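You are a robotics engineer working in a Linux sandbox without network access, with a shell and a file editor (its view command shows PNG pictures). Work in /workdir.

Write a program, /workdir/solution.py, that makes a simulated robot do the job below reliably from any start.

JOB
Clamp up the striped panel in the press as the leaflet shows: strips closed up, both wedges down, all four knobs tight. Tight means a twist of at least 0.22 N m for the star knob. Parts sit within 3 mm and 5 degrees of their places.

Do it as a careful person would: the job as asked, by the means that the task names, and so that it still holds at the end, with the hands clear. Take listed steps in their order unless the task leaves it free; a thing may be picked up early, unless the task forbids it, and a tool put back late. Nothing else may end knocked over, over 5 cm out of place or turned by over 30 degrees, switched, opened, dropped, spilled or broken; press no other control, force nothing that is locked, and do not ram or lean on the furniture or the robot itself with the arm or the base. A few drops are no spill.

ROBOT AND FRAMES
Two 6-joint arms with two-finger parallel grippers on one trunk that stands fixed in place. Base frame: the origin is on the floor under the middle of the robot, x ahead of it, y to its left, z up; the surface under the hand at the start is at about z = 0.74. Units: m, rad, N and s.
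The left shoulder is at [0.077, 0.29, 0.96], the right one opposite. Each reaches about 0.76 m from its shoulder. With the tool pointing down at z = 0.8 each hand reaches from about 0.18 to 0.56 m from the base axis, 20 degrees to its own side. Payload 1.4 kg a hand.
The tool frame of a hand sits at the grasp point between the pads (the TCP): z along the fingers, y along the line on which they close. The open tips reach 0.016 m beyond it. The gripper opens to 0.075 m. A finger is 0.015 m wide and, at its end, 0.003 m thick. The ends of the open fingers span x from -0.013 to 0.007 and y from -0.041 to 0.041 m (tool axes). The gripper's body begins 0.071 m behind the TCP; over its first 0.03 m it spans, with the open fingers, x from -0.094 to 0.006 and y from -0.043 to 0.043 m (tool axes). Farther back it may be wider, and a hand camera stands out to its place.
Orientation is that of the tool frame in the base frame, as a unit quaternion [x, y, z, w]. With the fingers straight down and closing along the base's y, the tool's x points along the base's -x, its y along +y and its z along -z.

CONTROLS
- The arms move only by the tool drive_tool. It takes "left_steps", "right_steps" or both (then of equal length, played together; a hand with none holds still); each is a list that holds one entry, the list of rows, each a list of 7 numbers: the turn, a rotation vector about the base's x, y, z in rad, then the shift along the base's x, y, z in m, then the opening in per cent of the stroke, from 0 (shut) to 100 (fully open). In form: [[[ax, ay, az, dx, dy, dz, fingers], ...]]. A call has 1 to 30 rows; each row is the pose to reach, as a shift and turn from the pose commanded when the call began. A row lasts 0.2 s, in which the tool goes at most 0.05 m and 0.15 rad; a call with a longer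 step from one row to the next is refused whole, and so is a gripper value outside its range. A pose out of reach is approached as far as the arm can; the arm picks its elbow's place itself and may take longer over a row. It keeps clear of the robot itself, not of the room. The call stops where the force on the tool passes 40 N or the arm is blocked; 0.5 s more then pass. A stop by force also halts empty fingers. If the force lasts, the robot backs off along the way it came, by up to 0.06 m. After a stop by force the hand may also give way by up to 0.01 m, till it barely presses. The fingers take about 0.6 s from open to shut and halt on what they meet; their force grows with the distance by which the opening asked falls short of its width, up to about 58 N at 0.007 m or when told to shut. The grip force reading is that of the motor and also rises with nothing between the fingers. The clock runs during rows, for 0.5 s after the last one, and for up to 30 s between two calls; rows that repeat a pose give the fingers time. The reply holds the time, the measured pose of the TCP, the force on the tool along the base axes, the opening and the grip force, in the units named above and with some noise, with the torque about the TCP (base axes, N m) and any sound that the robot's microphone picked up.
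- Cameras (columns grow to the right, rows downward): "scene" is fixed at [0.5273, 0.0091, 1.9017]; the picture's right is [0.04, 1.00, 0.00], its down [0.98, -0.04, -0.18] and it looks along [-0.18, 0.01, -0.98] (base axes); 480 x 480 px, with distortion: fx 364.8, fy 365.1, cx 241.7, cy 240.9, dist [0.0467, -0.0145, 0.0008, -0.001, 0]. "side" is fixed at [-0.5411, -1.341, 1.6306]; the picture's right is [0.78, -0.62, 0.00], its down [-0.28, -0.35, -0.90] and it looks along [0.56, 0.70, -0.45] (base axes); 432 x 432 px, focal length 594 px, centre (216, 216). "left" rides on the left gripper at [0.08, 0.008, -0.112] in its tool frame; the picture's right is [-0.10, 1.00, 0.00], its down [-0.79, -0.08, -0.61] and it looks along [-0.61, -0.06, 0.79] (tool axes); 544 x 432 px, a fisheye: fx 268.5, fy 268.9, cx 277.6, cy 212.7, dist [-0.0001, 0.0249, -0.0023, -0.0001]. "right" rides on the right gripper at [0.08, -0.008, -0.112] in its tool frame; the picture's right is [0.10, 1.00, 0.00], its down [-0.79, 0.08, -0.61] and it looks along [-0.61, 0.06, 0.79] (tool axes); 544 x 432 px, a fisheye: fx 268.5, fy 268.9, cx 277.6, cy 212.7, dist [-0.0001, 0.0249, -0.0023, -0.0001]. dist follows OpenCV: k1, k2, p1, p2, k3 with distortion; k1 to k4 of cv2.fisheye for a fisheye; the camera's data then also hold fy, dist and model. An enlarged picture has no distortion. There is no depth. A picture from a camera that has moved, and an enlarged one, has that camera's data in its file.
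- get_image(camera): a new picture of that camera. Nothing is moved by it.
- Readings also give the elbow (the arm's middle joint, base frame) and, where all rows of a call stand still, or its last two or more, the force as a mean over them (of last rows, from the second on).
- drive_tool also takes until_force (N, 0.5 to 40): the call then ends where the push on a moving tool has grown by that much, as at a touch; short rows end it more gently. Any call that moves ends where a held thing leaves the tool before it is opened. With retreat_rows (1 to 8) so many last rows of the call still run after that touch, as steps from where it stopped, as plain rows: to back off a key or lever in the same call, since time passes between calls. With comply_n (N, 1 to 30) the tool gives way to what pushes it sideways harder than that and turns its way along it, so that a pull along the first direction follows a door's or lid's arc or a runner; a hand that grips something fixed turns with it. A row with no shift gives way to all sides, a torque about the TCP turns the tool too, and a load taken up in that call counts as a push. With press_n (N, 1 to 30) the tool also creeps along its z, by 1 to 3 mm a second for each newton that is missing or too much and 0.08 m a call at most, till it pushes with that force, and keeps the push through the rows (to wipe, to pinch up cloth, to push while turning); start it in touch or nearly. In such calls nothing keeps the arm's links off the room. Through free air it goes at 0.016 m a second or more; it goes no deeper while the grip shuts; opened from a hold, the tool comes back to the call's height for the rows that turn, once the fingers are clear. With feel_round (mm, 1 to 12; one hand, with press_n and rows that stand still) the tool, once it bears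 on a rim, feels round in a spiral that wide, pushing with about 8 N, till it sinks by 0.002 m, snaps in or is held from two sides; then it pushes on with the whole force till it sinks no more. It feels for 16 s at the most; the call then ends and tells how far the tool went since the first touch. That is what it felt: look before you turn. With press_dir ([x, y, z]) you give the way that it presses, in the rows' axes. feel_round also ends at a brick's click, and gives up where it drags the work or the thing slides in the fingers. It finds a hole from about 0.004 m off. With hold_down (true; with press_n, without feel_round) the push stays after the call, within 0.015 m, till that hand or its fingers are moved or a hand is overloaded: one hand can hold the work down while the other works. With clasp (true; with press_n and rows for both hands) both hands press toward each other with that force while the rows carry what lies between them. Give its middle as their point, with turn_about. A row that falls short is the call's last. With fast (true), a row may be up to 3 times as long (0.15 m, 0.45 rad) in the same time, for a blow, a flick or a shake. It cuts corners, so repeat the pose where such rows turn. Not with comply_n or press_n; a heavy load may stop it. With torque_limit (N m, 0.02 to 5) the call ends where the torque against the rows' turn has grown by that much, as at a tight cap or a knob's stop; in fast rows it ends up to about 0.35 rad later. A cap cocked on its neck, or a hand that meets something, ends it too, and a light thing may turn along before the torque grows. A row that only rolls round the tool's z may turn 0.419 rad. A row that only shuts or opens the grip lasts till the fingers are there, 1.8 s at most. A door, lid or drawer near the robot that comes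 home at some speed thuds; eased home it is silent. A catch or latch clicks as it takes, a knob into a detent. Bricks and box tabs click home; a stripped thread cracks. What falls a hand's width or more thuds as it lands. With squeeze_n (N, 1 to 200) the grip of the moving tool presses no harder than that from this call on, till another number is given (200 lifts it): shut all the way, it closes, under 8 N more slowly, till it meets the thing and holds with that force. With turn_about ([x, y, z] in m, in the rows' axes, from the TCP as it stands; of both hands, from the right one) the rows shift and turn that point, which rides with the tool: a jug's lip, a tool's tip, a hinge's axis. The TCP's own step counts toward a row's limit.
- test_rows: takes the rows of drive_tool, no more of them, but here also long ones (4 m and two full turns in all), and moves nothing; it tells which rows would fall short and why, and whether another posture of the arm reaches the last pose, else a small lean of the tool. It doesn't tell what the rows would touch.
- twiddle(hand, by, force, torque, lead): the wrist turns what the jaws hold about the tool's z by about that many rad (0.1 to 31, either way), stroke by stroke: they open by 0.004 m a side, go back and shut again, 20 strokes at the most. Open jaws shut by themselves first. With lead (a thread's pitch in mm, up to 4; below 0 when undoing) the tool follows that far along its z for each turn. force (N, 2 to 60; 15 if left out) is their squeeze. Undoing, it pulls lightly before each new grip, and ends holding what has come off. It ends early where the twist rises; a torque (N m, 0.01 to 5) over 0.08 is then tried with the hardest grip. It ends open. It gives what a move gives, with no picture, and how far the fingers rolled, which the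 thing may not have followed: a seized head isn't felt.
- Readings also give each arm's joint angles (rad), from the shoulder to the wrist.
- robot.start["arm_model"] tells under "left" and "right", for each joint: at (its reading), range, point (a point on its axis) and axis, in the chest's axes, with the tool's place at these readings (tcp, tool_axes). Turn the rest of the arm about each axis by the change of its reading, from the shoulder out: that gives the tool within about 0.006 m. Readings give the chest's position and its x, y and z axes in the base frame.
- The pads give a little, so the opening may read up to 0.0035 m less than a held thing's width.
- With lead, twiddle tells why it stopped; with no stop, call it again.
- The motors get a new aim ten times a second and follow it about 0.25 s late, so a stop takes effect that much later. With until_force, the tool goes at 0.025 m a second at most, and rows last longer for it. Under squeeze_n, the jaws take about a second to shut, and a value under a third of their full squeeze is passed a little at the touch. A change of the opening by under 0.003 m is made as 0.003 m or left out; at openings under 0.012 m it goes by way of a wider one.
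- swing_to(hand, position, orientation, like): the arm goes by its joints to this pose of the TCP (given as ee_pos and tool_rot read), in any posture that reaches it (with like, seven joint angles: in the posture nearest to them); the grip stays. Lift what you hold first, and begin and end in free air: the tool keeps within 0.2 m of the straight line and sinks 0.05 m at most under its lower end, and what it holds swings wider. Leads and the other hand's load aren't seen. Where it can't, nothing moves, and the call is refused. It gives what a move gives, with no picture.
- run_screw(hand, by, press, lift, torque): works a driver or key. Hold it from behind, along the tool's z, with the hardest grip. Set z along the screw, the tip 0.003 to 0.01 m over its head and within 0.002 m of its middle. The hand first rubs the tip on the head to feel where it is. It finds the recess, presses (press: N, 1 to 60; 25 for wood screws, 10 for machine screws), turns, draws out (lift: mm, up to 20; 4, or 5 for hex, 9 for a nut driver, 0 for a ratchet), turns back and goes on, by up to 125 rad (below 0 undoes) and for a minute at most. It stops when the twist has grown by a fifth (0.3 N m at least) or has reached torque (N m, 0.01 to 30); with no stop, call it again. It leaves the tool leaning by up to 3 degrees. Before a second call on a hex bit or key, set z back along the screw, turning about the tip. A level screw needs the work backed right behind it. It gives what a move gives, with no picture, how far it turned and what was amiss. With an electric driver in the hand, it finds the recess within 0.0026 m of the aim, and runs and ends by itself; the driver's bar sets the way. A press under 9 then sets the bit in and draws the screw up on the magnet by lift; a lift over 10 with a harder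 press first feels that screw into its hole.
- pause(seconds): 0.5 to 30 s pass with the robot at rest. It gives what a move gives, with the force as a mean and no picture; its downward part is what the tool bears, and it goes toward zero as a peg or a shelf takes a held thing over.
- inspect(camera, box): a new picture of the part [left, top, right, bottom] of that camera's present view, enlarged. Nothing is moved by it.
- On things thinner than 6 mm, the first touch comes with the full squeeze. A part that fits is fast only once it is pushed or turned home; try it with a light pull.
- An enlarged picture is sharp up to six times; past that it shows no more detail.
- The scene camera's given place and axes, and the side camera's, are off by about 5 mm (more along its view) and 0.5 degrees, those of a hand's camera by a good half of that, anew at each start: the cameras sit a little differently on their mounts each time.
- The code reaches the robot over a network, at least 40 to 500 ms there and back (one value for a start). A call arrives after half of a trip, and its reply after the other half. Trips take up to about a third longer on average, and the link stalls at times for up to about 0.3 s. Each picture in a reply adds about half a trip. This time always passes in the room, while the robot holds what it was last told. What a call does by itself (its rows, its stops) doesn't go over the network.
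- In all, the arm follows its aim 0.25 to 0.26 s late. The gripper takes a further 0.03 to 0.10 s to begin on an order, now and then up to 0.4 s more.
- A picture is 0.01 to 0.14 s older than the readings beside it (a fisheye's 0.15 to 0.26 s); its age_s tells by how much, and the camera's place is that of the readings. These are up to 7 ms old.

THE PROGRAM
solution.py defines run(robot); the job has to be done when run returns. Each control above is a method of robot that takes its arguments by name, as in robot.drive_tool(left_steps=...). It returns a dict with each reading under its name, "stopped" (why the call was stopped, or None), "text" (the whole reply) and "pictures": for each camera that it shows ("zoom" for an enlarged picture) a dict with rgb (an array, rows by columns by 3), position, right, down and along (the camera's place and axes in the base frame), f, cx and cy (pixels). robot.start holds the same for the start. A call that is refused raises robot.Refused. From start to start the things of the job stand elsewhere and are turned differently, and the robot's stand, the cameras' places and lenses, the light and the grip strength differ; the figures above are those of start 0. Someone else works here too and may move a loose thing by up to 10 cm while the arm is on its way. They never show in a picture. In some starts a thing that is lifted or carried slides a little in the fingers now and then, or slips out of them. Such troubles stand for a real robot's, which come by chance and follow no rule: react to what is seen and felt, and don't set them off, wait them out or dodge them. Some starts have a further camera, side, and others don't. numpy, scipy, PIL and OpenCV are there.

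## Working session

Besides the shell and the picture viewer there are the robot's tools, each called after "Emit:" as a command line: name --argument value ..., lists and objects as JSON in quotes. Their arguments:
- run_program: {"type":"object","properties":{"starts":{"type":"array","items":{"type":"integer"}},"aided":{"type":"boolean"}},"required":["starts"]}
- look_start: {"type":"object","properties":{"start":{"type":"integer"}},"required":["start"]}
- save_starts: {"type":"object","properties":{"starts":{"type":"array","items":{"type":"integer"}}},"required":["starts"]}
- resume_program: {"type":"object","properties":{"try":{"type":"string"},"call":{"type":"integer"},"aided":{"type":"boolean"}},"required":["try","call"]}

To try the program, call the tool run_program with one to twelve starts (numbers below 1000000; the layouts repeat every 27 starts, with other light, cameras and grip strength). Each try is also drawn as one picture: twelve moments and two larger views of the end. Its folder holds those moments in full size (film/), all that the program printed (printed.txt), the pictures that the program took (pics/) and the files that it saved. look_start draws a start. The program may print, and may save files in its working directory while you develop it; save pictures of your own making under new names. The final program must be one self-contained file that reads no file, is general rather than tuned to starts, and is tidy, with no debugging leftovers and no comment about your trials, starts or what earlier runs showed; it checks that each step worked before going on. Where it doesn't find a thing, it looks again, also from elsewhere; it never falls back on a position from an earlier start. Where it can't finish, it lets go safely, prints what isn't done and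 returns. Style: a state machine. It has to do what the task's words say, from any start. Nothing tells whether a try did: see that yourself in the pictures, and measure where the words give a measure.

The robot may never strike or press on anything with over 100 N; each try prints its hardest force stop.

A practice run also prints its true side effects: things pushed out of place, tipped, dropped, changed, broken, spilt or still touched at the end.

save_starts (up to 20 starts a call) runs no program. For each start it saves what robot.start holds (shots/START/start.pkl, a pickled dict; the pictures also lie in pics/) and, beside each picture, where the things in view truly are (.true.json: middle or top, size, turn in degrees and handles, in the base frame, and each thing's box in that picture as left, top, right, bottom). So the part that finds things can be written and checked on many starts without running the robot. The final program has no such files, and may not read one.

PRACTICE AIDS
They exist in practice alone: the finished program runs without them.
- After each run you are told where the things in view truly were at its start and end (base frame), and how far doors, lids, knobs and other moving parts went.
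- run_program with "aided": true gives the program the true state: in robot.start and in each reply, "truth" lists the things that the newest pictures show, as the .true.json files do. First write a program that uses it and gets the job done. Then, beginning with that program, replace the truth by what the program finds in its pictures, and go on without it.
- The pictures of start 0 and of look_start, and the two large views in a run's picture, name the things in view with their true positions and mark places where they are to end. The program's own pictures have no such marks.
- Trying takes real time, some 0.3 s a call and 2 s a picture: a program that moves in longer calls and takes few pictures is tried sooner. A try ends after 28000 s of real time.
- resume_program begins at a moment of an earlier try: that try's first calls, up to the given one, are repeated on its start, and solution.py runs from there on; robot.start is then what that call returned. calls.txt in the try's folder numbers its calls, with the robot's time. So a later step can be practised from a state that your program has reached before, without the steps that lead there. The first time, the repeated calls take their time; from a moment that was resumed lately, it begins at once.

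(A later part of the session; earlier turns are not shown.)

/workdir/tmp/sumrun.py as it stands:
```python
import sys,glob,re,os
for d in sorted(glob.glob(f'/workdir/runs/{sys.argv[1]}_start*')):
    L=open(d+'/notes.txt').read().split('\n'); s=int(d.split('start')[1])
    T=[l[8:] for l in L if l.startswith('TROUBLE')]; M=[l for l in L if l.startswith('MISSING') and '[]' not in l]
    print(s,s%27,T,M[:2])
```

Emit:
run_program --starts '[300,301,302,303,304,305,306,307,308,309,310,311]' --aided true

```text
start 300: the program ran to its end; ended at 2345 s after 1241 calls; force stops 0; side effects: none; picture: runs/058_start300/film.png
truly, at the start (base frame, m): wide ash strip middle [0.475, 0.296, 0.749], turned 0.0 degrees; narrow walnut strip middle [0.465, 0.482, 0.749], turned 175.0 degrees; narrow ash strip middle [0.489, -0.21, 0.749], turned 0.0 degrees; wide walnut strip middle [0.475, -0.271, 0.749], turned -1.0 degrees; narrow ash strip middle [0.482, 0.235, 0.749], turned 0.0 degrees; narrow walnut strip middle [0.45, 0.16, 0.749], turned -1.0 degrees; wide ash strip middle [0.475, 0.419, 0.749], turned -180.0 degrees; press wedge middle [0.706, -0.332, 0.763], turned 164.0 degrees; oak clamping bar middle [0.485, -0.336, 0.75], turned -90.0 degrees; press wedge middle [0.635, -0.465, 0.763], turned -31.0 degrees; oak clamping bar middle [0.485, -0.394, 0.75], turned -90.0 degrees; star knob middle [0.314, -0.353, 0.751], turned 82.0 degrees; star knob middle [0.422, -0.491, 0.751], turned -149.0 degrees; star knob middle [0.334, -0.455, 0.751], turned -92.0 degrees; star knob middle [0.692, -0.403, 0.751], turned -127.0 degrees
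truly, at the end (base frame, m): wide ash strip middle [0.605, -0.02, 0.781], turned -90.0 degrees; narrow walnut strip middle [0.477, -0.02, 0.781], turned 90.0 degrees; narrow ash strip middle [0.554, -0.02, 0.781], turned 90.0 degrees; wide walnut strip middle [0.527, -0.02, 0.781], turned 90.0 degrees; narrow ash strip middle [0.5, -0.02, 0.781], turned -90.0 degrees; narrow walnut strip middle [0.577, -0.019, 0.781], turned -90.0 degrees; wide ash strip middle [0.449, -0.02, 0.781], turned 90.0 degrees; press wedge middle [0.417, 0.081, 0.783], turned -90.0 degrees; oak clamping bar middle [0.516, -0.074, 0.8], turned -90.0 degrees; press wedge middle [0.417, -0.121, 0.785], turned -90.0 degrees; oak clamping bar middle [0.515, 0.035, 0.8], turned -90.0 degrees; star knob middle [0.394, -0.075, 0.821], turned 135.0 degrees; star knob middle [0.636, -0.075, 0.821], turned -137.0 degrees; star knob middle [0.636, 0.035, 0.821], turned -42.0 degrees; star knob middle [0.394, 0.035, 0.821], turned -85.0 degrees; model divider middle [0.395, -0.623, 0.8], turned -90.0 degrees
done: strips closed up, both wedges down, all four knobs tight

start 301: the program ran to its end; ended at 2158 s after 1169 calls; force stops 0; side effects: none; picture: runs/058_start301/film.png
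truly, at the start (base frame, m): wide ash strip middle [0.372, 0.379, 0.749], turned -17.0 degrees; narrow walnut strip middle [0.649, 0.431, 0.749], turned 172.0 degrees; narrow ash strip middle [0.439, -0.158, 0.749], turned 7.0 degrees; wide walnut strip middle [0.445, -0.229, 0.749], turned 3.0 degrees; narrow ash strip middle [0.402, 0.234, 0.749], turned 1.0 degrees; narrow walnut strip middle [0.287, 0.04, 0.749], turned 86.0 degrees; wide ash strip middle [0.53, 0.479, 0.749], turned -175.0 degrees; press wedge middle [0.694, -0.266, 0.763], turned -178.0 degrees; oak clamping bar middle [0.393, -0.299, 0.75], turned -91.0 degrees; press wedge middle [0.363, -0.462, 0.763], turned -2.0 degrees; oak clamping bar middle [0.442, -0.349, 0.75], turned -90.0 degrees; star knob middle [0.326, -0.407, 0.751], turned -108.0 degrees; star knob middle [0.683, -0.33, 0.751], turned 79.0 degrees; star knob middle [0.524, -0.428, 0.751], turned -29.0 degrees; star knob middle [0.273, -0.187, 0.751], turned -5.0 degrees; model divider middle [0.345, -0.573, 0.8], turned -90.0 degrees
truly, at the end (base frame, m): wide ash strip middle [0.555, 0.03, 0.781], turned -90.0 degrees; narrow walnut strip middle [0.427, 0.03, 0.781], turned 90.0 degrees; narrow ash strip middle [0.45, 0.03, 0.781], turned 90.0 degrees; wide walnut strip middle [0.477, 0.03, 0.781], turned 90.0 degrees; narrow ash strip middle [0.504, 0.03, 0.781], turned -90.0 degrees; narrow walnut strip middle [0.527, 0.03, 0.781], turned 90.0 degrees; wide ash strip middle [0.399, 0.03, 0.781], turned 90.0 degrees; press wedge middle [0.367, 0.131, 0.782], turned -90.0 degrees; oak clamping bar middle [0.465, 0.086, 0.8], turned -90.0 degrees; press wedge middle [0.368, -0.068, 0.782], turned -90.0 degrees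; oak clamping bar middle [0.466, -0.024, 0.8], turned -90.0 degrees; star knob middle [0.586, -0.025, 0.821], turned -90.0 degrees; star knob middle [0.344, 0.085, 0.821], turned 70.0 degrees; star knob middle [0.344, -0.025, 0.821], turned -20.0 degrees; star knob middle [0.586, 0.085, 0.821], turned -56.0 degrees; model divider middle [0.345, -0.573, 0.8], turned -90.0 degrees
done: strips closed up, both wedges down, all four knobs tight

start 302: the program ran to its end; ended at 913 s after 424 calls; force stops 0; side effects: none; picture: runs/058_start302/film.png
truly, at the start (base frame, m): wide ash strip middle [0.42, 0.236, 0.749], turned -1.0 degrees; narrow walnut strip middle [0.445, 0.296, 0.749], turned -176.0 degrees; narrow ash strip middle [0.432, -0.259, 0.749], turned 5.0 degrees; wide walnut strip middle [0.42, -0.328, 0.749], turned -2.0 degrees; narrow ash strip middle [0.432, 0.185, 0.749], turned 0.0 degrees; narrow walnut strip middle [0.386, 0.131, 0.749], turned 5.0 degrees; wide ash strip middle [0.399, 0.391, 0.749], turned 177.0 degrees; press wedge middle [0.599, -0.292, 0.763], turned -133.0 degrees; oak clamping bar middle [0.491, -0.383, 0.75], turned -90.0 degrees; press wedge middle [0.782, -0.308, 0.763], turned 73.0 degrees; oak clamping bar middle [0.422, -0.49, 0.75], turned -79.0 degrees; star knob middle [0.253, -0.235, 0.751], turned -101.0 degrees; star knob middle [0.284, -0.411, 0.751], turned -119.0 degrees; star knob middle [0.368, -0.579, 0.751], turned 47.0 degrees; star knob middle [0.536, -0.577, 0.751], turned -14.0 degrees; model divider middle [0.345, -0.673, 0.8], turned -90.0 degrees
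truly, at the end (base frame, m): wide ash strip middle [0.553, -0.07, 0.781], turned -90.0 degrees; narrow walnut strip middle [0.425, -0.07, 0.781], turned 90.0 degrees; narrow ash strip middle [0.502, -0.069, 0.781], turned 90.0 degrees; wide walnut strip middle [0.475, -0.07, 0.781], turned 90.0 degrees; narrow ash strip middle [0.448, -0.07, 0.781], turned -90.0 degrees; narrow walnut strip middle [0.525, -0.069, 0.781], turned 90.0 degrees; wide ash strip middle [0.397, -0.071, 0.781], turned 90.0 degrees; press wedge middle [0.365, -0.168, 0.797], turned -90.0 degrees; oak clamping bar middle [0.491, -0.383, 0.75], turned -90.0 degrees; press wedge middle [0.61, -0.298, 0.763], turned 94.0 degrees; oak clamping bar middle [0.422, -0.49, 0.75], turned -79.0 degrees; star knob middle [0.253, -0.235, 0.751], turned -101.0 degrees; star knob middle [0.284, -0.411, 0.751], turned -119.0 degrees; star knob middle [0.368, -0.579, 0.751], turned 47.0 degrees; star knob middle [0.536, -0.577, 0.751], turned -14.0 degrees; model divider middle [0.345, -0.673, 0.8], turned -90.0 degrees
not done: setting the wedges, pushing the wedges down, laying the bars, putting on the knobs, tightening the knobs, the last check (the right arm cannot reach)

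start 303: the program ran to its end; ended at 2476 s after 1314 calls; force stops 0; side effects: none; picture: runs/058_start303/film.png
truly, at the start (base frame, m): wide ash strip middle [0.467, 0.288, 0.749], turned -1.0 degrees; narrow walnut strip middle [0.599, 0.356, 0.749], turned 6.0 degrees; narrow ash strip middle [0.477, -0.2, 0.749], turned 1.0 degrees; wide walnut strip middle [0.327, -0.046, 0.749], turned 85.0 degrees; narrow ash strip middle [0.492, 0.229, 0.749], turned 1.0 degrees; narrow walnut strip middle [0.481, 0.179, 0.749], turned 1.0 degrees; wide ash strip middle [0.427, 0.429, 0.749], turned -175.0 degrees; press wedge middle [0.553, -0.263, 0.763], turned -12.0 degrees; oak clamping bar middle [0.462, -0.317, 0.75], turned -90.0 degrees; press wedge middle [0.639, -0.311, 0.763], turned 88.0 degrees; oak clamping bar middle [0.466, -0.376, 0.75], turned -93.0 degrees; star knob middle [0.394, -0.443, 0.751], turned 98.0 degrees; star knob middle [0.461, -0.541, 0.751], turned -35.0 degrees; star knob middle [0.452, -0.454, 0.751], turned 175.0 degrees; star knob middle [0.595, -0.473, 0.751], turned 18.0 degrees; model divider middle [0.395, -0.623, 0.8], turned -90.0 degrees
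truly, at the end (base frame, m): wide ash strip middle [0.605, -0.02, 0.781], turned -90.0 degrees; narrow walnut strip middle [0.477, -0.02, 0.781], turned -90.0 degrees; narrow ash strip middle [0.554, -0.019, 0.781], turned 90.0 degrees; wide walnut strip middle [0.527, -0.02, 0.781], turned 90.0 degrees; narrow ash strip middle [0.5, -0.02, 0.781], turned -90.0 degrees; narrow walnut strip middle [0.577, -0.019, 0.781], turned -90.0 degrees; wide ash strip middle [0.449, -0.02, 0.781], turned 90.0 degrees; press wedge middle [0.417, -0.121, 0.785], turned -90.0 degrees; oak clamping bar middle [0.516, -0.074, 0.8], turned -90.0 degrees; press wedge middle [0.417, 0.079, 0.784], turned -90.0 degrees; oak clamping bar middle [0.516, 0.036, 0.8], turned -90.0 degrees; star knob middle [0.394, -0.075, 0.821], turned 179.0 degrees; star knob middle [0.636, -0.075, 0.821], turned -53.0 degrees; star knob middle [0.394, 0.035, 0.821], turned 106.0 degrees; star knob middle [0.636, 0.035, 0.821], turned 6.0 degrees; model divider middle [0.395, -0.623, 0.8], turned -90.0 degrees
done: strips closed up, both wedges down, all four knobs tight

start 304: the program ran to its end; ended at 2443 s after 1141 calls; force stops 0; side effects: none; picture: runs/058_start304/film.png
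truly, at the start (base frame, m): wide ash strip middle [0.37, 0.293, 0.749], turned 0.0 degrees; narrow walnut strip middle [0.466, 0.355, 0.749], turned 166.0 degrees; narrow ash strip middle [0.393, -0.245, 0.749], turned -8.0 degrees; wide walnut strip middle [0.255, -0.412, 0.749], turned -92.0 degrees; narrow ash strip middle [0.382, 0.235, 0.749], turned 0.0 degrees; narrow walnut strip middle [0.347, 0.168, 0.749], turned 11.0 degrees; wide ash strip middle [0.381, 0.433, 0.749], turned 179.0 degrees; press wedge middle [0.488, -0.377, 0.763], turned -51.0 degrees; oak clamping bar middle [0.566, -0.542, 0.75], turned -97.0 degrees; press wedge middle [0.637, -0.317, 0.763], turned 79.0 degrees; oak clamping bar middle [0.557, -0.346, 0.75], turned 1.0 degrees; star knob middle [0.338, -0.495, 0.751], turned -116.0 degrees; star knob middle [0.694, -0.332, 0.751], turned -52.0 degrees; star knob middle [0.34, -0.353, 0.751], turned -85.0 degrees; star knob middle [0.424, -0.315, 0.751], turned 8.0 degrees; model divider middle [0.295, -0.623, 0.8], turned -90.0 degrees
truly, at the end (base frame, m): wide ash strip middle [0.505, -0.02, 0.781], turned -90.0 degrees; narrow walnut strip middle [0.377, -0.019, 0.781], turned 90.0 degrees; narrow ash strip middle [0.4, -0.02, 0.781], turned 90.0 degrees; wide walnut strip middle [0.427, -0.02, 0.781], turned 90.0 degrees; narrow ash strip middle [0.454, -0.021, 0.781], turned -90.0 degrees; narrow walnut strip middle [0.477, -0.019, 0.781], turned -90.0 degrees; wide ash strip middle [0.349, -0.02, 0.781], turned 90.0 degrees; press wedge middle [0.317, -0.12, 0.784], turned -90.0 degrees; oak clamping bar middle [0.416, 0.035, 0.8], turned -90.0 degrees; press wedge middle [0.317, 0.08, 0.785], turned -90.0 degrees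; oak clamping bar middle [0.415, -0.074, 0.8], turned 90.0 degrees; star knob middle [0.536, 0.035, 0.821], turned 167.0 degrees; star knob middle [0.294, 0.035, 0.821], turned -44.0 degrees; star knob middle [0.536, -0.075, 0.821], turned 134.0 degrees; star knob middle [0.294, -0.075, 0.821], turned 27.0 degrees; model divider middle [0.295, -0.623, 0.8], turned -90.0 degrees
done: strips closed up, both wedges down, all four knobs tight

start 305: the program ran to its end; ended at 2277 s after 1175 calls; force stops 0; side effects: none; picture: runs/058_start305/film.png
truly, at the start (base frame, m): wide ash strip middle [0.387, 0.3, 0.749], turned 5.0 degrees; narrow walnut strip middle [0.389, 0.373, 0.749], turned -4.0 degrees; narrow ash strip middle [0.429, -0.205, 0.749], turned -3.0 degrees; wide walnut strip middle [0.437, -0.277, 0.749], turned 5.0 degrees; narrow ash strip middle [0.415, 0.223, 0.749], turned 2.0 degrees; narrow walnut strip middle [0.607, 0.26, 0.749], turned -83.0 degrees; wide ash strip middle [0.415, 0.435, 0.749], turned 178.0 degrees; press wedge middle [0.605, -0.432, 0.763], turned 128.0 degrees; oak clamping bar middle [0.4, -0.345, 0.75], turned -87.0 degrees; press wedge middle [0.445, -0.543, 0.763], turned 30.0 degrees; oak clamping bar middle [0.419, -0.409, 0.75], turned -87.0 degrees; star knob middle [0.42, -0.479, 0.751], turned 72.0 degrees; star knob middle [0.328, -0.545, 0.751], turned -15.0 degrees; star knob middle [0.623, -0.245, 0.751], turned -80.0 degrees; star knob middle [0.623, -0.316, 0.751], turned 174.0 degrees; model divider middle [0.345, -0.623, 0.8], turned -90.0 degrees
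truly, at the end (base frame, m): wide ash strip middle [0.555, -0.019, 0.781], turned -90.0 degrees; narrow walnut strip middle [0.527, -0.019, 0.781], turned -90.0 degrees; narrow ash strip middle [0.504, -0.019, 0.781], turned 90.0 degrees; wide walnut strip middle [0.477, -0.02, 0.781], turned 90.0 degrees; narrow ash strip middle [0.45, -0.021, 0.781], turned -90.0 degrees; narrow walnut strip middle [0.427, -0.02, 0.781], turned -90.0 degrees; wide ash strip middle [0.399, -0.021, 0.781], turned 90.0 degrees; press wedge middle [0.367, 0.081, 0.783], turned -90.0 degrees; oak clamping bar middle [0.466, 0.035, 0.8], turned -90.0 degrees; press wedge middle [0.367, -0.119, 0.782], turned -90.0 degrees; oak clamping bar middle [0.465, -0.075, 0.8], turned -90.0 degrees; star knob middle [0.586, 0.035, 0.821], turned 94.0 degrees; star knob middle [0.586, -0.075, 0.821], turned 32.0 degrees; star knob middle [0.344, 0.035, 0.821], turned -147.0 degrees; star knob middle [0.344, -0.075, 0.821], turned 111.0 degrees; model divider middle [0.345, -0.623, 0.8], turned -90.0 degrees
done: strips closed up, both wedges down, all four knobs tight

start 306: the program ran to its end; ended at 2441 s after 1104 calls; force stops 0; side effects: none; picture: runs/058_start306/film.png
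truly, at the start (base frame, m): wide ash strip middle [0.389, 0.245, 0.749], turned -3.0 degrees; narrow walnut strip middle [0.373, 0.333, 0.749], turned 9.0 degrees; narrow ash strip middle [0.514, -0.281, 0.749], turned 3.0 degrees; wide walnut strip middle [0.44, -0.335, 0.749], turned 0.0 degrees; narrow ash strip middle [0.432, 0.185, 0.749], turned 0.0 degrees; narrow walnut strip middle [0.47, 0.13, 0.749], turned -5.0 degrees; wide ash strip middle [0.454, 0.383, 0.749], turned -179.0 degrees; press wedge middle [0.662, -0.169, 0.763], turned -6.0 degrees; oak clamping bar middle [0.433, -0.391, 0.75], turned -87.0 degrees; press wedge middle [0.723, -0.435, 0.763], turned -92.0 degrees; oak clamping bar middle [0.461, -0.474, 0.75], turned -83.0 degrees; star knob middle [0.266, -0.331, 0.751], turned 111.0 degrees; star knob middle [0.684, -0.494, 0.751], turned 162.0 degrees; star knob middle [0.408, -0.584, 0.751], turned 140.0 degrees; star knob middle [0.273, -0.472, 0.751], turned 24.0 degrees; model divider middle [0.345, -0.673, 0.8], turned -90.0 degrees
truly, at the end (base frame, m): wide ash strip middle [0.555, -0.069, 0.781], turned -90.0 degrees; narrow walnut strip middle [0.427, -0.069, 0.781], turned -90.0 degrees; narrow ash strip middle [0.504, -0.069, 0.781], turned 90.0 degrees; wide walnut strip middle [0.477, -0.07, 0.781], turned 90.0 degrees; narrow ash strip middle [0.45, -0.07, 0.781], turned -90.0 degrees; narrow walnut strip middle [0.527, -0.069, 0.781], turned -90.0 degrees; wide ash strip middle [0.399, -0.071, 0.781], turned 90.0 degrees; press wedge middle [0.367, 0.031, 0.783], turned -90.0 degrees; oak clamping bar middle [0.465, -0.125, 0.8], turned -90.0 degrees; press wedge middle [0.367, -0.17, 0.784], turned -90.0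 degrees; oak clamping bar middle [0.466, -0.015, 0.8], turned -90.0 degrees; star knob middle [0.344, -0.015, 0.821], turned -168.0 degrees; star knob middle [0.586, -0.015, 0.821], turned 107.0 degrees; star knob middle [0.344, -0.125, 0.821], turned -166.0 degrees; star knob middle [0.586, -0.125, 0.821], turned -119.0 degrees; model divider middle [0.345, -0.673, 0.8], turned -90.0 degrees
done: strips closed up, both wedges down, all four knobs tight

start 307: the program ran to its end; ended at 2423 s after 1185 calls; force stops 0; side effects: none; picture: runs/058_start307/film.png
truly, at the start (base frame, m): wide ash strip middle [0.324, 0.386, 0.749], turned 1.0 degrees; narrow walnut strip middle [0.389, 0.262, 0.749], turned -180.0 degrees; narrow ash strip middle [0.448, -0.103, 0.749], turned -1.0 degrees; wide walnut strip middle [0.402, -0.17, 0.749], turned 3.0 degrees; narrow ash strip middle [0.36, 0.312, 0.749], turned 2.0 degrees; narrow walnut strip middle [0.419, 0.438, 0.749], turned -2.0 degrees; wide ash strip middle [0.51, 0.495, 0.749], turned -177.0 degrees; press wedge middle [0.676, -0.256, 0.763], turned -12.0 degrees; oak clamping bar middle [0.351, -0.232, 0.75], turned -92.0 degrees; press wedge middle [0.319, -0.366, 0.763], turned -28.0 degrees; oak clamping bar middle [0.335, -0.288, 0.75], turned -94.0 degrees; star knob middle [0.387, -0.461, 0.751], turned 21.0 degrees; star knob middle [0.505, -0.298, 0.751], turned -93.0 degrees; star knob middle [0.259, -0.45, 0.751], turned 89.0 degrees; star knob middle [0.574, -0.25, 0.751], turned -146.0 degrees; model divider middle [0.295, -0.523, 0.8], turned -90.0 degrees
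truly, at the end (base frame, m): wide ash strip middle [0.505, 0.08, 0.781], turned -90.0 degrees; narrow walnut strip middle [0.477, 0.08, 0.781], turned 90.0 degrees; narrow ash strip middle [0.4, 0.081, 0.781], turned 90.0 degrees; wide walnut strip middle [0.427, 0.08, 0.781], turned 90.0 degrees; narrow ash strip middle [0.454, 0.08, 0.781], turned -90.0 degrees; narrow walnut strip middle [0.377, 0.081, 0.781], turned -90.0 degrees; wide ash strip middle [0.349, 0.079, 0.781], turned 90.0 degrees; press wedge middle [0.317, 0.179, 0.784], turned -90.0 degrees; oak clamping bar middle [0.415, 0.025, 0.8], turned -90.0 degrees; press wedge middle [0.317, -0.02, 0.784], turned -90.0 degrees; oak clamping bar middle [0.415, 0.135, 0.8], turned -90.0 degrees; star knob middle [0.536, 0.135, 0.821], turned 71.0 degrees; star knob middle [0.294, 0.025, 0.821], turned -77.0 degrees; star knob middle [0.294, 0.135, 0.821], turned 142.0 degrees; star knob middle [0.536, 0.025, 0.821], turned 150.0 degrees; model divider middle [0.295, -0.523, 0.8], turned -90.0 degrees
done: strips closed up, both wedges down, all four knobs tight

start 308: the program ran to its end; ended at 2632 s after 1481 calls; force stops 0; side effects: none; picture: runs/058_start308/film.png
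truly, at the start (base frame, m): wide ash strip middle [0.42, 0.4, 0.749], turned 5.0 degrees; narrow walnut strip middle [0.479, 0.49, 0.749], turned 176.0 degrees; narrow ash strip middle [0.48, -0.098, 0.749], turned 2.0 degrees; wide walnut strip middle [0.444, -0.168, 0.749], turned -1.0 degrees; narrow ash strip middle [0.457, 0.338, 0.749], turned -2.0 degrees; narrow walnut strip middle [0.473, 0.268, 0.749], turned -2.0 degrees; wide ash strip middle [0.472, 0.542, 0.749], turned -175.0 degrees; press wedge middle [0.33, -0.01, 0.763], turned -38.0 degrees; oak clamping bar middle [0.435, -0.247, 0.75], turned -88.0 degrees; press wedge middle [0.535, -0.412, 0.763], turned 163.0 degrees; oak clamping bar middle [0.484, -0.3, 0.75], turned -87.0 degrees; star knob middle [0.407, -0.36, 0.751], turned 177.0 degrees; star knob middle [0.472, -0.371, 0.751], turned 87.0 degrees; star knob middle [0.728, -0.321, 0.751], turned -49.0 degrees; star knob middle [0.804, -0.228, 0.751], turned -115.0 degrees; model divider middle [0.395, -0.523, 0.8], turned -90.0 degrees
truly, at the end (base frame, m): wide ash strip middle [0.605, 0.081, 0.781], turned -90.0 degrees; narrow walnut strip middle [0.477, 0.08, 0.781], turned 90.0 degrees; narrow ash strip middle [0.5, 0.079, 0.781], turned 90.0 degrees; wide walnut strip middle [0.527, 0.08, 0.781], turned 90.0 degrees; narrow ash strip middle [0.554, 0.079, 0.781], turned -90.0 degrees; narrow walnut strip middle [0.577, 0.08, 0.781], turned -90.0 degrees; wide ash strip middle [0.449, 0.08, 0.781], turned 90.0 degrees; press wedge middle [0.417, -0.02, 0.784], turned -90.0 degrees; oak clamping bar middle [0.516, 0.135, 0.8], turned -90.0 degrees; press wedge middle [0.417, 0.179, 0.784], turned -90.0 degrees; oak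 clamping bar middle [0.515, 0.025, 0.8], turned -90.0 degrees; star knob middle [0.636, 0.135, 0.821], turned 165.0 degrees; star knob middle [0.636, 0.025, 0.821], turned 108.0 degrees; star knob middle [0.394, 0.025, 0.821], turned -38.0 degrees; star knob middle [0.394, 0.135, 0.821], turned 165.0 degrees; model divider middle [0.395, -0.523, 0.8], turned -90.0 degrees
done: strips closed up, both wedges down, all four knobs tight

start 309: the program ran to its end; ended at 2297 s after 1233 calls; force stops 0; side effects: none; picture: runs/058_start309/film.png
truly, at the start (base frame, m): wide ash strip middle [0.475, 0.346, 0.749], turned 0.0 degrees; narrow walnut strip middle [0.341, 0.519, 0.749], turned -116.0 degrees; narrow ash strip middle [0.489, -0.16, 0.749], turned 0.0 degrees; wide walnut strip middle [0.412, -0.229, 0.749], turned 1.0 degrees; narrow ash strip middle [0.482, 0.285, 0.749], turned 0.0 degrees; narrow walnut strip middle [0.489, 0.228, 0.749], turned 0.0 degrees; wide ash strip middle [0.475, 0.469, 0.749], turned -180.0 degrees; press wedge middle [0.357, -0.035, 0.763], turned -57.0 degrees; oak clamping bar middle [0.485, -0.286, 0.75], turned -90.0 degrees; press wedge middle [0.644, -0.245, 0.763], turned -90.0 degrees; oak clamping bar middle [0.554, -0.415, 0.75], turned 107.0 degrees; star knob middle [0.345, -0.104, 0.751], turned 79.0 degrees; star knob middle [0.714, -0.33, 0.751], turned 9.0 degrees; star knob middle [0.694, -0.217, 0.751], turned 4.0 degrees; star knob middle [0.317, -0.459, 0.751], turned -113.0 degrees; model divider middle [0.395, -0.573, 0.8], turned -90.0 degrees
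truly, at the end (base frame, m): wide ash strip middle [0.605, 0.031, 0.781], turned -90.0 degrees; narrow walnut strip middle [0.477, 0.03, 0.781], turned 90.0 degrees; narrow ash strip middle [0.5, 0.03, 0.781], turned 90.0 degrees; wide walnut strip middle [0.527, 0.029, 0.781], turned 90.0 degrees; narrow ash strip middle [0.554, 0.03, 0.781], turned -90.0 degrees; narrow walnut strip middle [0.577, 0.03, 0.781], turned -90.0 degrees; wide ash strip middle [0.449, 0.029, 0.781], turned 90.0 degrees; press wedge middle [0.417, -0.07, 0.783], turned -90.0 degrees; oak clamping bar middle [0.516, -0.025, 0.8], turned -90.0 degrees; press wedge middle [0.417, 0.13, 0.784], turned -90.0 degrees; oak clamping bar middle [0.515, 0.086, 0.8], turned 90.0 degrees; star knob middle [0.636, 0.085, 0.821], turned 15.0 degrees; star knob middle [0.394, 0.085, 0.821], turned -8.0 degrees; star knob middle [0.394, -0.025, 0.821], turned 9.0 degrees; star knob middle [0.636, -0.025, 0.821], turned -106.0 degrees; model divider middle [0.395, -0.573, 0.8], turned -90.0 degrees
done: strips closed up, both wedges down, all four knobs tight

start 310: the program ran to its end; ended at 2154 s after 1164 calls; force stops 0; side effects: none; picture: runs/058_start310/film.png
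truly, at the start (base frame, m): wide ash strip middle [0.41, 0.301, 0.749], turned 2.0 degrees; narrow walnut strip middle [0.33, 0.38, 0.749], turned -178.0 degrees; narrow ash strip middle [0.38, -0.198, 0.749], turned -1.0 degrees; wide walnut strip middle [0.36, -0.268, 0.749], turned -6.0 degrees; narrow ash strip middle [0.467, 0.234, 0.749], turned 2.0 degrees; narrow walnut strip middle [0.453, 0.182, 0.749], turned 2.0 degrees; wide ash strip middle [0.377, 0.433, 0.749], turned 179.0 degrees; press wedge middle [0.58, -0.119, 0.763], turned -168.0 degrees; oak clamping bar middle [0.37, -0.334, 0.75], turned -89.0 degrees; press wedge middle [0.573, -0.217, 0.763], turned 90.0 degrees; oak clamping bar middle [0.424, -0.426, 0.75], turned -91.0 degrees; star knob middle [0.516, -0.486, 0.751], turned 46.0 degrees; star knob middle [0.713, -0.306, 0.751], turned -115.0 degrees; star knob middle [0.332, -0.477, 0.751], turned 79.0 degrees; star knob middle [0.45, -0.499, 0.751], turned 60.0 degrees; model divider middle [0.295, -0.623, 0.8], turned -90.0 degrees
truly, at the end (base frame, m): wide ash strip middle [0.505, -0.02, 0.781], turned -90.0 degrees; narrow walnut strip middle [0.377, -0.02, 0.781], turned 90.0 degrees; narrow ash strip middle [0.454, -0.019, 0.781], turned 90.0 degrees; wide walnut strip middle [0.427, -0.02, 0.781], turned 90.0 degrees; narrow ash strip middle [0.4, -0.021, 0.781], turned -90.0 degrees; narrow walnut strip middle [0.477, -0.019, 0.781], turned -90.0 degrees; wide ash strip middle [0.349, -0.02, 0.781], turned 90.0 degrees; press wedge middle [0.317, 0.081, 0.785], turned -90.0 degrees; oak clamping bar middle [0.415, 0.036, 0.8], turned -90.0 degrees; press wedge middle [0.317, -0.121, 0.783], turned -90.0 degrees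; oak clamping bar middle [0.415, -0.075, 0.8], turned -90.0 degrees; star knob middle [0.536, -0.075, 0.821], turned 2.0 degrees; star knob middle [0.294, 0.035, 0.821], turned -95.0 degrees; star knob middle [0.536, 0.035, 0.821], turned -27.0 degrees; star knob middle [0.294, -0.075, 0.821], turned 53.0 degrees; model divider middle [0.295, -0.623, 0.8], turned -90.0 degrees
done: strips closed up, both wedges down, all four knobs tight

start 311: the program ran to its end; ended at 2953 s after 1564 calls; force stops 0; side effects: none; picture: runs/058_start311/film.png
truly, at the start (base frame, m): wide ash strip middle [0.478, 0.408, 0.749], turned 5.0 degrees; narrow walnut strip middle [0.54, 0.559, 0.749], turned 165.0 degrees; narrow ash strip middle [0.49, -0.111, 0.749], turned -3.0 degrees; wide walnut strip middle [0.525, -0.171, 0.749], turned -1.0 degrees; narrow ash strip middle [0.536, 0.341, 0.749], turned -2.0 degrees; narrow walnut strip middle [0.506, 0.27, 0.749], turned 9.0 degrees; wide ash strip middle [0.489, 0.517, 0.749], turned 174.0 degrees; press wedge middle [0.723, 0.006, 0.763], turned 40.0 degrees; oak clamping bar middle [0.513, -0.247, 0.75], turned -89.0 degrees; press wedge middle [0.456, -0.343, 0.763], turned -49.0 degrees; oak clamping bar middle [0.535, -0.294, 0.75], turned -90.0 degrees; star knob middle [0.377, -0.344, 0.751], turned -177.0 degrees; star knob middle [0.362, -0.174, 0.751], turned 63.0 degrees; star knob middle [0.777, -0.217, 0.751], turned 130.0 degrees; star knob middle [0.411, -0.398, 0.751], turned -89.0 degrees; model divider middle [0.445, -0.523, 0.8], turned -90.0 degrees
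truly, at the end (base frame, m): wide ash strip middle [0.655, 0.08, 0.781], turned -90.0 degrees; narrow walnut strip middle [0.527, 0.08, 0.781], turned 90.0 degrees; narrow ash strip middle [0.55, 0.08, 0.781], turned -90.0 degrees; wide walnut strip middle [0.577, 0.08, 0.781], turned 90.0 degrees; narrow ash strip middle [0.604, 0.08, 0.781], turned -90.0 degrees; narrow walnut strip middle [0.627, 0.081, 0.781], turned -90.0 degrees; wide ash strip middle [0.499, 0.08, 0.781], turned 90.0 degrees; press wedge middle [0.467, 0.18, 0.784], turned -90.0 degrees; oak clamping bar middle [0.565, 0.026, 0.8], turned -90.0 degrees; press wedge middle [0.467, -0.02, 0.783], turned -90.0 degrees; oak clamping bar middle [0.565, 0.136, 0.8], turned -90.0 degrees; star knob middle [0.686, 0.135, 0.821], turned 163.0 degrees; star knob middle [0.686, 0.025, 0.821], turned -28.0 degrees; star knob middle [0.444, 0.135, 0.821], turned 73.0 degrees; star knob middle [0.444, 0.025, 0.821], turned -141.0 degrees; model divider middle [0.445, -0.523, 0.8], turned -90.0 degrees
done: strips closed up, both wedges down, all four knobs tight
```

```bash
cd /workdir; python tmp/sumrun.py 058; grep -v "guess\|still\|^  pic" runs/058_start302/notes.txt | awk '/STATE SET_WEDGE/{f=1} f' | cut -c1-220 | head -120
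```

```text
300 3 ['a bar has been moved'] []
301 4 [] []
302 5 ['no way to bring a wedge to its place', 'no way to bring a wedge to its place', 'the wedge is not where it was expected', 'no way to bring a wedge to its place', 'no clear way for the right arm', 'the right arm cannot reach'] []
303 6 [] []
304 7 ['the knob is not where it was expected'] []
305 8 [] []
306 9 [] []
307 10 ['the right arm stopped: stopped in row 10 (right hand): the held thing left the tool; the commanded pose is now the measured one', 'a bar has been moved'] []
308 11 ['the wedge is not where it was expected', 'a knob has been moved', 'a knob has been moved', 'the knob is not where it was expected', 'the knob is not seen in the fingers'] []
309 12 ['the right arm stopped: stopped in row 3 (right hand): the held thing left the tool; the commanded pose is now the measured one'] []
310 13 [] []
311 14 ['a narrow walnut has been moved'] []
STATE SET_WEDGE 277 519.3
FETCH wedge right lean 0.3  cost 0.5284 0 [ 0.6  -0.29  0.74] 0.0 direct
move left 26 dq [-1.3  -9.75 -2.11  0.5  -0.51 -0.59] dp [-0.18 -0.09  1.8 ] F [0.4 2.4 2.7] [-0.11  0.05  0.05] w 0.0496
move right 22 dq [-0.28 -5.24  9.39 -6.48  0.81  0.21] dp [-0.22 -0.28  0.2 ] F [-3.8 -0.4  0.1] [0.03 0.03 0.05] w 0.0462
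look right agree 0.9261 cam [-1.46  0.48  0.16 -0.99  0.75  0.35] [('press', 89, 0.91, 0.0), ('bar', 162, 0.94, 0.55), ('bar', 139, 0.95, 0.88), ('wide ash', 13, 1.0, 1.0), ('wedge', 115, 0.88, 0.74)]
pick wedge seen off [ 0.83  0.97  0.    0.    0.   -4.92] 0.81
move right 5 dq [-0.1  -7.42 12.43 -7.71 -1.4  -1.49] dp [-0.54  0.11  0.53] F [-0.2  0.2  1.1] [-0.01  0.09  0.03] w 0.0462
move right 3 dq [ 0.03 -8.93 10.76 -8.77  1.08 -1.34] dp [ 0.45 -0.22  1.77] F [0.6 1.1 0.1] [0.01 0.05 0.03] w 0.0462
gripped wedge 0.0288 0.03 off [-1.08  0.32 -0.23]
move right 3 dq [-0.48  2.66 10.55 -4.89 -0.09  0.38] dp [-2.05 -0.22 -4.07] F [ 3.   0.1 -1.6] [-0.05 -0.01 -0.03] w 0.0288
look right agree 0.9034 cam [-0.52 -0.76 -0.59  1.46  0.44 -0.64] [('press', 91, 0.76, 0.0), ('bar', 172, 0.96, 0.74), ('bar', 130, 0.99, 0.95), ('wide ash', 14, 1.0, 1.0), ('wedge', 96, 0.81, 0.18)]
  grasp change [-0.73 -0.28 -0.24  7.73 -6.43 -0.87]
move right 16 dq [  0.32   7.28 -10.1    8.04  -0.33  -2.15] dp [0.8  0.44 0.15] F [-0.1 -0.3  1.4] [-0.04  0.04 -0.02] w 0.0288
look right agree 0.8985 cam [-0.07  0.23 -0.21  0.13  1.44 -0.49] [('press', 690, 0.83, 0.0), ('narrow ash', 90, 1.0, 1.0), ('narrow walnut', 93, 0.99, 0.97), ('bar', 228, 0.92, 0.68), ('narrow walnut', 97, 0.98, 0.96), 
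  grasp change [-0.32  0.01  0.26 -0.03 -2.59  0.11]
move right 4 dq [-1.61  7.39 -3.87 -0.19 -3.86 -3.14] dp [ 0.52  0.26 -1.24] F [-0.2 -0.2  2.4] [-0.07  0.05 -0.05] w 0.0288
look right agree 0.9142 cam [-0.21 -0.3  -0.35 -0.39 -0.07 -0.74] [('press', 676, 0.85, 0.0), ('narrow ash', 99, 1.0, 1.0), ('narrow walnut', 86, 1.0, 1.0), ('bar', 228, 0.96, 0.81), ('narrow walnut', 94, 1.0, 1.0), ('wi
  grasp change [ -0.87  -0.02   0.65   0.45 -20.86  -0.23]
  wedge miss [ 0.94 -0.29 -0.  ] [ 2.05  0.1  16.15 -1.66]
move right 3 dq [-2.31 -0.42 -4.74  1.26 -4.56  1.12] dp [1.29 0.69 1.25] F [ 0.4  0.6 -2. ] [-0.03 -0.09 -0.01] w 0.0288
move right 4 dq [ 0.54  5.76 -2.52  0.67 -0.6   0.82] dp [-0.01  0.33 -1.11] F [ 0.5 -0.5  1.8] [ 0.02  0.08 -0.02] w 0.0288
look right agree 0.9181 cam [-0.23  0.04 -0.37  0.2  -0.37  0.41] [('press', 677, 0.86, 0.0), ('narrow ash', 98, 1.0, 1.0), ('narrow walnut', 88, 0.99, 0.94), ('bar', 228, 0.95, 0.81), ('narrow walnut', 94, 1.0, 1.0), ('
  grasp change [-0.01 -0.18 -0.02  4.05 -1.63  0.49]
  wedge miss [-0.95  0.41 -0.  ] [ 1.37  4.52 -1.85  1.03]
move right 4 dq [ 1.46  2.91 -3.99 -2.92 -1.35  3.14] dp [1.41 1.53 0.11] F [-0.4 -0.2  1.6] [-0.04  0.04 -0.04] w 0.0288
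look right agree 0.9354 cam [-0.03  0.   -0.18  0.56 -0.26  0.06] [('press', 614, 0.87, 0.0), ('narrow ash', 106, 1.0, 1.0), ('narrow walnut', 79, 0.96, 0.79), ('bar', 229, 0.97, 0.85), ('narrow walnut', 102, 1.0, 1.0), 
  grasp change [ 0.88  0.09 -0.84 -2.31 18.19 -0.06]
  wedge in [-100.97  -98.15   40.72]
move right 3 dq [-0.02 -1.27  0.06 -1.66 -0.   -0.02] dp [0.47 0.2  0.39] F [-0.3 -0.7 -2.4] [ 0.02 -0.07 -0.02] w 0.037
  retry wedge 0.2857 0.0521
look right agree 0.9328 cam [-0.06 -0.13 -0.53 -0.51  0.06 -0.61] [('press', 706, 0.86, 0.0), ('narrow ash', 120, 1.0, 1.0), ('narrow walnut', 91, 0.98, 0.97), ('bar', 229, 0.95, 0.83), ('narrow walnut', 124, 0.99, 0.99)
SITS wedge [-0.3, 1.4, 0.0, 0.3, -1.8, 0.6]
SITS wedge [-0.3, 1.4, 0.0, 0.3, -1.8, 0.6]
STATE SET_WEDGE 312 572.7
move right 24 dq [-3.22 11.85 -3.53 -1.87 -7.54 -3.59] dp [ 0.11 -0.33 -2.7 ] F [-0.1  0.8  2. ] [ 0.09 -0.01 -0.04] w 0.075
  any rest wedge 0.2703 0.0786
  retry wedge 0.4615 0.1863
look right agree 0.6479 cam [-0.49  0.41 -0.47  0.66  0.92 -0.15] [('knob', 109, 0.76, 0.72), ('wedge', 65, 0.46, 0.19)]
TROUBLE no way to bring a wedge to its place
STATE RECOVER 316 592.8
STATE SURVEY 318 592.8
move right 23 dq [ 0.41 -6.81 -3.68 -3.05 15.76 -3.11] dp [-2.56 -1.51  1.31] F [ 2.1 -2.3  1.3] [ 0.05  0.07 -0.06] w 0.075
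SURVEY [('press', 0), ('leaflet', 0), ('bar', 1.9), ('bar', 1.8), ('knob', 1.7), ('knob', 1.6), ('knob', 1.5), ('knob', 1.3), ('wedge', 1.3), ('stranger', 0), ('stranger', 0), ('stranger', 0)]
MISSING [] TOPPLED
STATE SET_WEDGE 329 612.9
move right 20 dq [-5.15  3.25 -0.3   3.3   2.43  0.11] dp [-2.33 -0.15 -1.77] F [-0.5  0.9  3.9] [0.09 0.02 0.01] w 0.075
  any rest wedge 0.0811 0.0008
  retry wedge 0.6 0.2156
look right agree 0.8615 cam [-0.43  0.24  0.04 -0.87  0.52  0.06] [('bar', 88, 0.95, 0.87), ('knob', 92, 0.93, 0.89), ('wedge', 55, 0.6, 0.22)]
TROUBLE no way to bring a wedge to its place
STATE RECOVER 334 655.0
STATE SURVEY 336 655.0
move right 21 dq [ -0.81  -6.9   -3.68   0.42  -3.31 -10.08] dp [-0.03 -0.41  1.6 ] F [ 0.8 -1.3  1.1] [ 0.05 -0.04  0.02] w 0.075
SURVEY [('press', 0), ('leaflet', 0), ('bar', 1.9), ('bar', 1.8), ('knob', 1.7), ('knob', 1.6), ('knob', 1.4), ('knob', 1.3), ('wedge', 1.3), ('stranger', 0), ('stranger', 0), ('stranger', 0)]
MISSING [] TOPPLED
STATE SET_WEDGE 347 673.4
move right 20 dq [-8.26  2.    1.54  3.98 -2.03  1.25] dp [-2.97  0.46 -1.74] F [0.4 0.  3.1] [ 0.1   0.   -0.07] w 0.075
  any rest wedge 0.1143 0.0008
  retry wedge 0.4167 0.1668
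look right agree 0.8184 cam [-0.23  0.28  0.07 -0.3   0.28  0.26] [('bar', 90, 0.98, 0.95), ('knob', 92, 0.93, 0.88), ('wedge', 60, 0.42, 0.17)]
TROUBLE the wedge is not where it was expected
STATE RECOVER 351 714.4
STATE SURVEY 353 714.4
move right 20 dq [-0.94 -4.99  1.12 -4.96 -1.24 -6.83] dp [-0.17 -0.72  0.1 ] F [ 1.4 -1.8  2.2] [ 0.09 -0.02 -0.01] w 0.075
SURVEY [('press', 0), ('leaflet', 0), ('bar', 1.9), ('bar', 1.8), ('knob', 1.7), ('knob', 1.6), ('knob', 1.4), ('knob', 1.3), ('wedge', 1.3), ('stranger', 0), ('stranger', 0), ('stranger', 0)]
MISSING [] TOPPLED
STATE SET_WEDGE 364 723.4
move right 23 dq [-10.79   0.94  -2.01   9.55 -12.34   2.08] dp [-2.1  -0.02 -1.43] F [-1.1 -0.2  2.5] [0.09 0.04 0.01] w 0.075
  any rest wedge 0.2597 0.0664
  retry wedge 0.4857 0.2109
look right agree 0.6677 cam [-0.23  0.25 -0.21  0.04  0.5   0.11] [('knob', 109, 0.78, 0.75), ('wedge', 70, 0.49, 0.21)]
TROUBLE no way to bring a wedge to its place
STATE RECOVER 368 764.8
STATE SURVEY 370 764.8
move right 23 dq [ 9.06 -6.62  3.74 -7.95 13.03 -0.17] dp [-0.68 -0.84 -0.37] F [ 0.4 -3.1  2.1] [0.07 0.03 0.02] w 0.075
SURVEY [('press', 0), ('leaflet', 0), ('bar', 1.8), ('bar', 1.7), ('knob', 1.7), ('knob', 1.6), ('knob', 1.5), ('knob', 1.3), ('wedge', 1.3), ('stranger', 0), ('stranger', 0), ('stranger', 0)]
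MISSING [] TOPPLED
STATE SET_WEDGE 381 782.4
move right 23 dq [-8.67  1.47 -1.26  6.07 -5.62  3.75] dp [-2.2  -0.34 -1.26] F [-0.6  0.8  2.7] [0.06 0.03 0.03] w 0.075
  any rest wedge 0.2593 0.0805
  retry wedge 0.593 0.045
look right agree 0.7113 cam [-0.13  0.14 -0.05 -0.04  0.12  0.1 ] [('knob', 109, 0.76, 0.69), ('wedge', 44, 0.59, 0.04)]
FETCH wedge right lean 0.84 rough cost 11.8462 0.0589 [ 0.33 -0.74  0.74] 0.0 (array([ 0.37, -0.25,  0.74]), 0.0)
TROUBLE no clear way for the right arm
STATE RECOVER 385 822.6
STATE SURVEY 388 836.7
move right 24 dq [-1.26 -3.   -3.79 -1.02 10.95 -1.06] dp [-1.95 -1.14  0.97] F [ 1.1 -1.7  1.1] [ 0.03  0.06 -0.04] w 0.075
SURVEY [('press', 0), ('leaflet', 0), ('bar', 1.8), ('bar', 1.8), ('knob', 1.7), ('knob', 1.6), ('wedge', 1.5), ('knob', 1.4), ('knob', 1.3), ('stranger', 0), ('stranger', 0)]
MISSING [] TOPPLED
STATE SET_WEDGE 399 843.5
move right 25 dq [  2.91 -11.35  11.48  -4.64   6.57   2.36] dp [-0.75  0.95  2.86] F [-1.9  0.4  1.7] [ 0.02  0.05 -0.03] w 0.075
look right agree 0.7347 cam [0.05 0.04 0.05 0.12 0.28 0.01] [('wedge', 147, 0.73, 0.68)]
FETCH wedge right lean 1.05 rough cost 4.7856 0 [ 0.79 -0.31  0.74] 0.0 (array([ 0.37, -0.3 ,  0.74]), 0.0)
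move right 7 dq [-1.53  1.45  0.97  4.94 -5.44 -4.44] dp [-1.26 -0.26 -2.19] F [ 2.6 -0.7  0.7] [-0.01  0.11  0.09] w 0.0468
look right agree 0.8503 cam [-0.33 -0.09  0.8  -0.05 -0.34  0.28] [('wedge', 147, 0.85, 0.64)]
pick wedge seen off [ 1.04 -0.18  0.    0.    0.   -6.44] 0.75
move right 4 dq [ 0.95 -2.86 -0.49  5.13 -1.43  0.42] dp [-0.25  0.91  1.25] F [-7.2 -0.3  1.3] [0.08 0.07 0.04] w 0.0468
move right 3 dq [ 1.31 -5.87 -0.29 -3.6  -1.04  0.17] dp [1.62 0.93 4.77] F [-7.4  0.6  1.8] [0.01 0.03 0.02] w 0.0468
move right 3 dq [  1.39   6.96   5.63 -11.07  -0.    -2.02] dp [-0.77  0.98 -5.04] F [2.1 0.1 0.3] [0.02 0.03 0.03] w 0.0468
gripped wedge 0.0291 0.0392 off [ 9.31 -0.22  2.48]
move right 3 dq [-0.09 12.3  11.12 -6.83  1.43 -0.66] dp [ -3.44   0.04 -11.72] F [ 3.2 -1.  -1.2] [ 0.   -0.06 -0.02] w 0.0291
  retry wedge 0.2971 0.0059
look right agree 0.6962 cam [0. 0. 0. 0. 0. 0.] [('wedge', 79, 0.7, 0.15)]
  grasp change [  -9.3    -2.3    11.67 -343.7  -113.74 -271.73]
TROUBLE the right arm cannot reach
STATE GIVE_UP 414 891.9
move right 6 dq [ 2.17 11.62  6.62 -7.96  3.36  0.74] dp [-1.13  1.16 -9.25] F [ 0.2 -0.1 -2.4] [-0.01 -0.04  0.05] w 0.0291
move right 15 dq [-7.48  2.74 -7.55  4.12 -7.92 -4.97] dp [ 1.53 -2.82  0.47] F [0.4 0.8 2.3] [-0.04  0.06 -0.05] w 0.0291
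look right agree 0.7531 cam [-0.01  1.27  2.09  1.79  0.02 -0.24] [('press', 146, 0.66, 0.0), ('wide ash', 31, 0.55, 0.35), ('bar', 103, 0.98, 0.89), ('wedge', 79, 0.71, 0.14)]
  grasp change [ 0.11  0.13 -0.1  -0.89  1.47  0.95]
move right 6 dq [ 2.83 -5.99 -0.69 -8.91 -1.22  2.39] dp [2.89 1.61 4.7 ] F [-1.4  0.2  3.9] [0.04 0.1  0.05] w 0.0291
move right 3 dq [ 1.72  3.83 -5.59  6.3   0.33  2.39] dp [ 0.33  0.94 -1.03] F [ 1.3 -0.1 -3.2] [-0.02 -0.09 -0.01] w 0.049
move right 22 dq [ 6.07 -8.26 -4.08 -2.94  0.79 -0.94] dp [ 0.85 -1.09  1.67] F [ 0.3 -2.5  2.1] [ 0.09 -0.03  0.01] w 0.049
```

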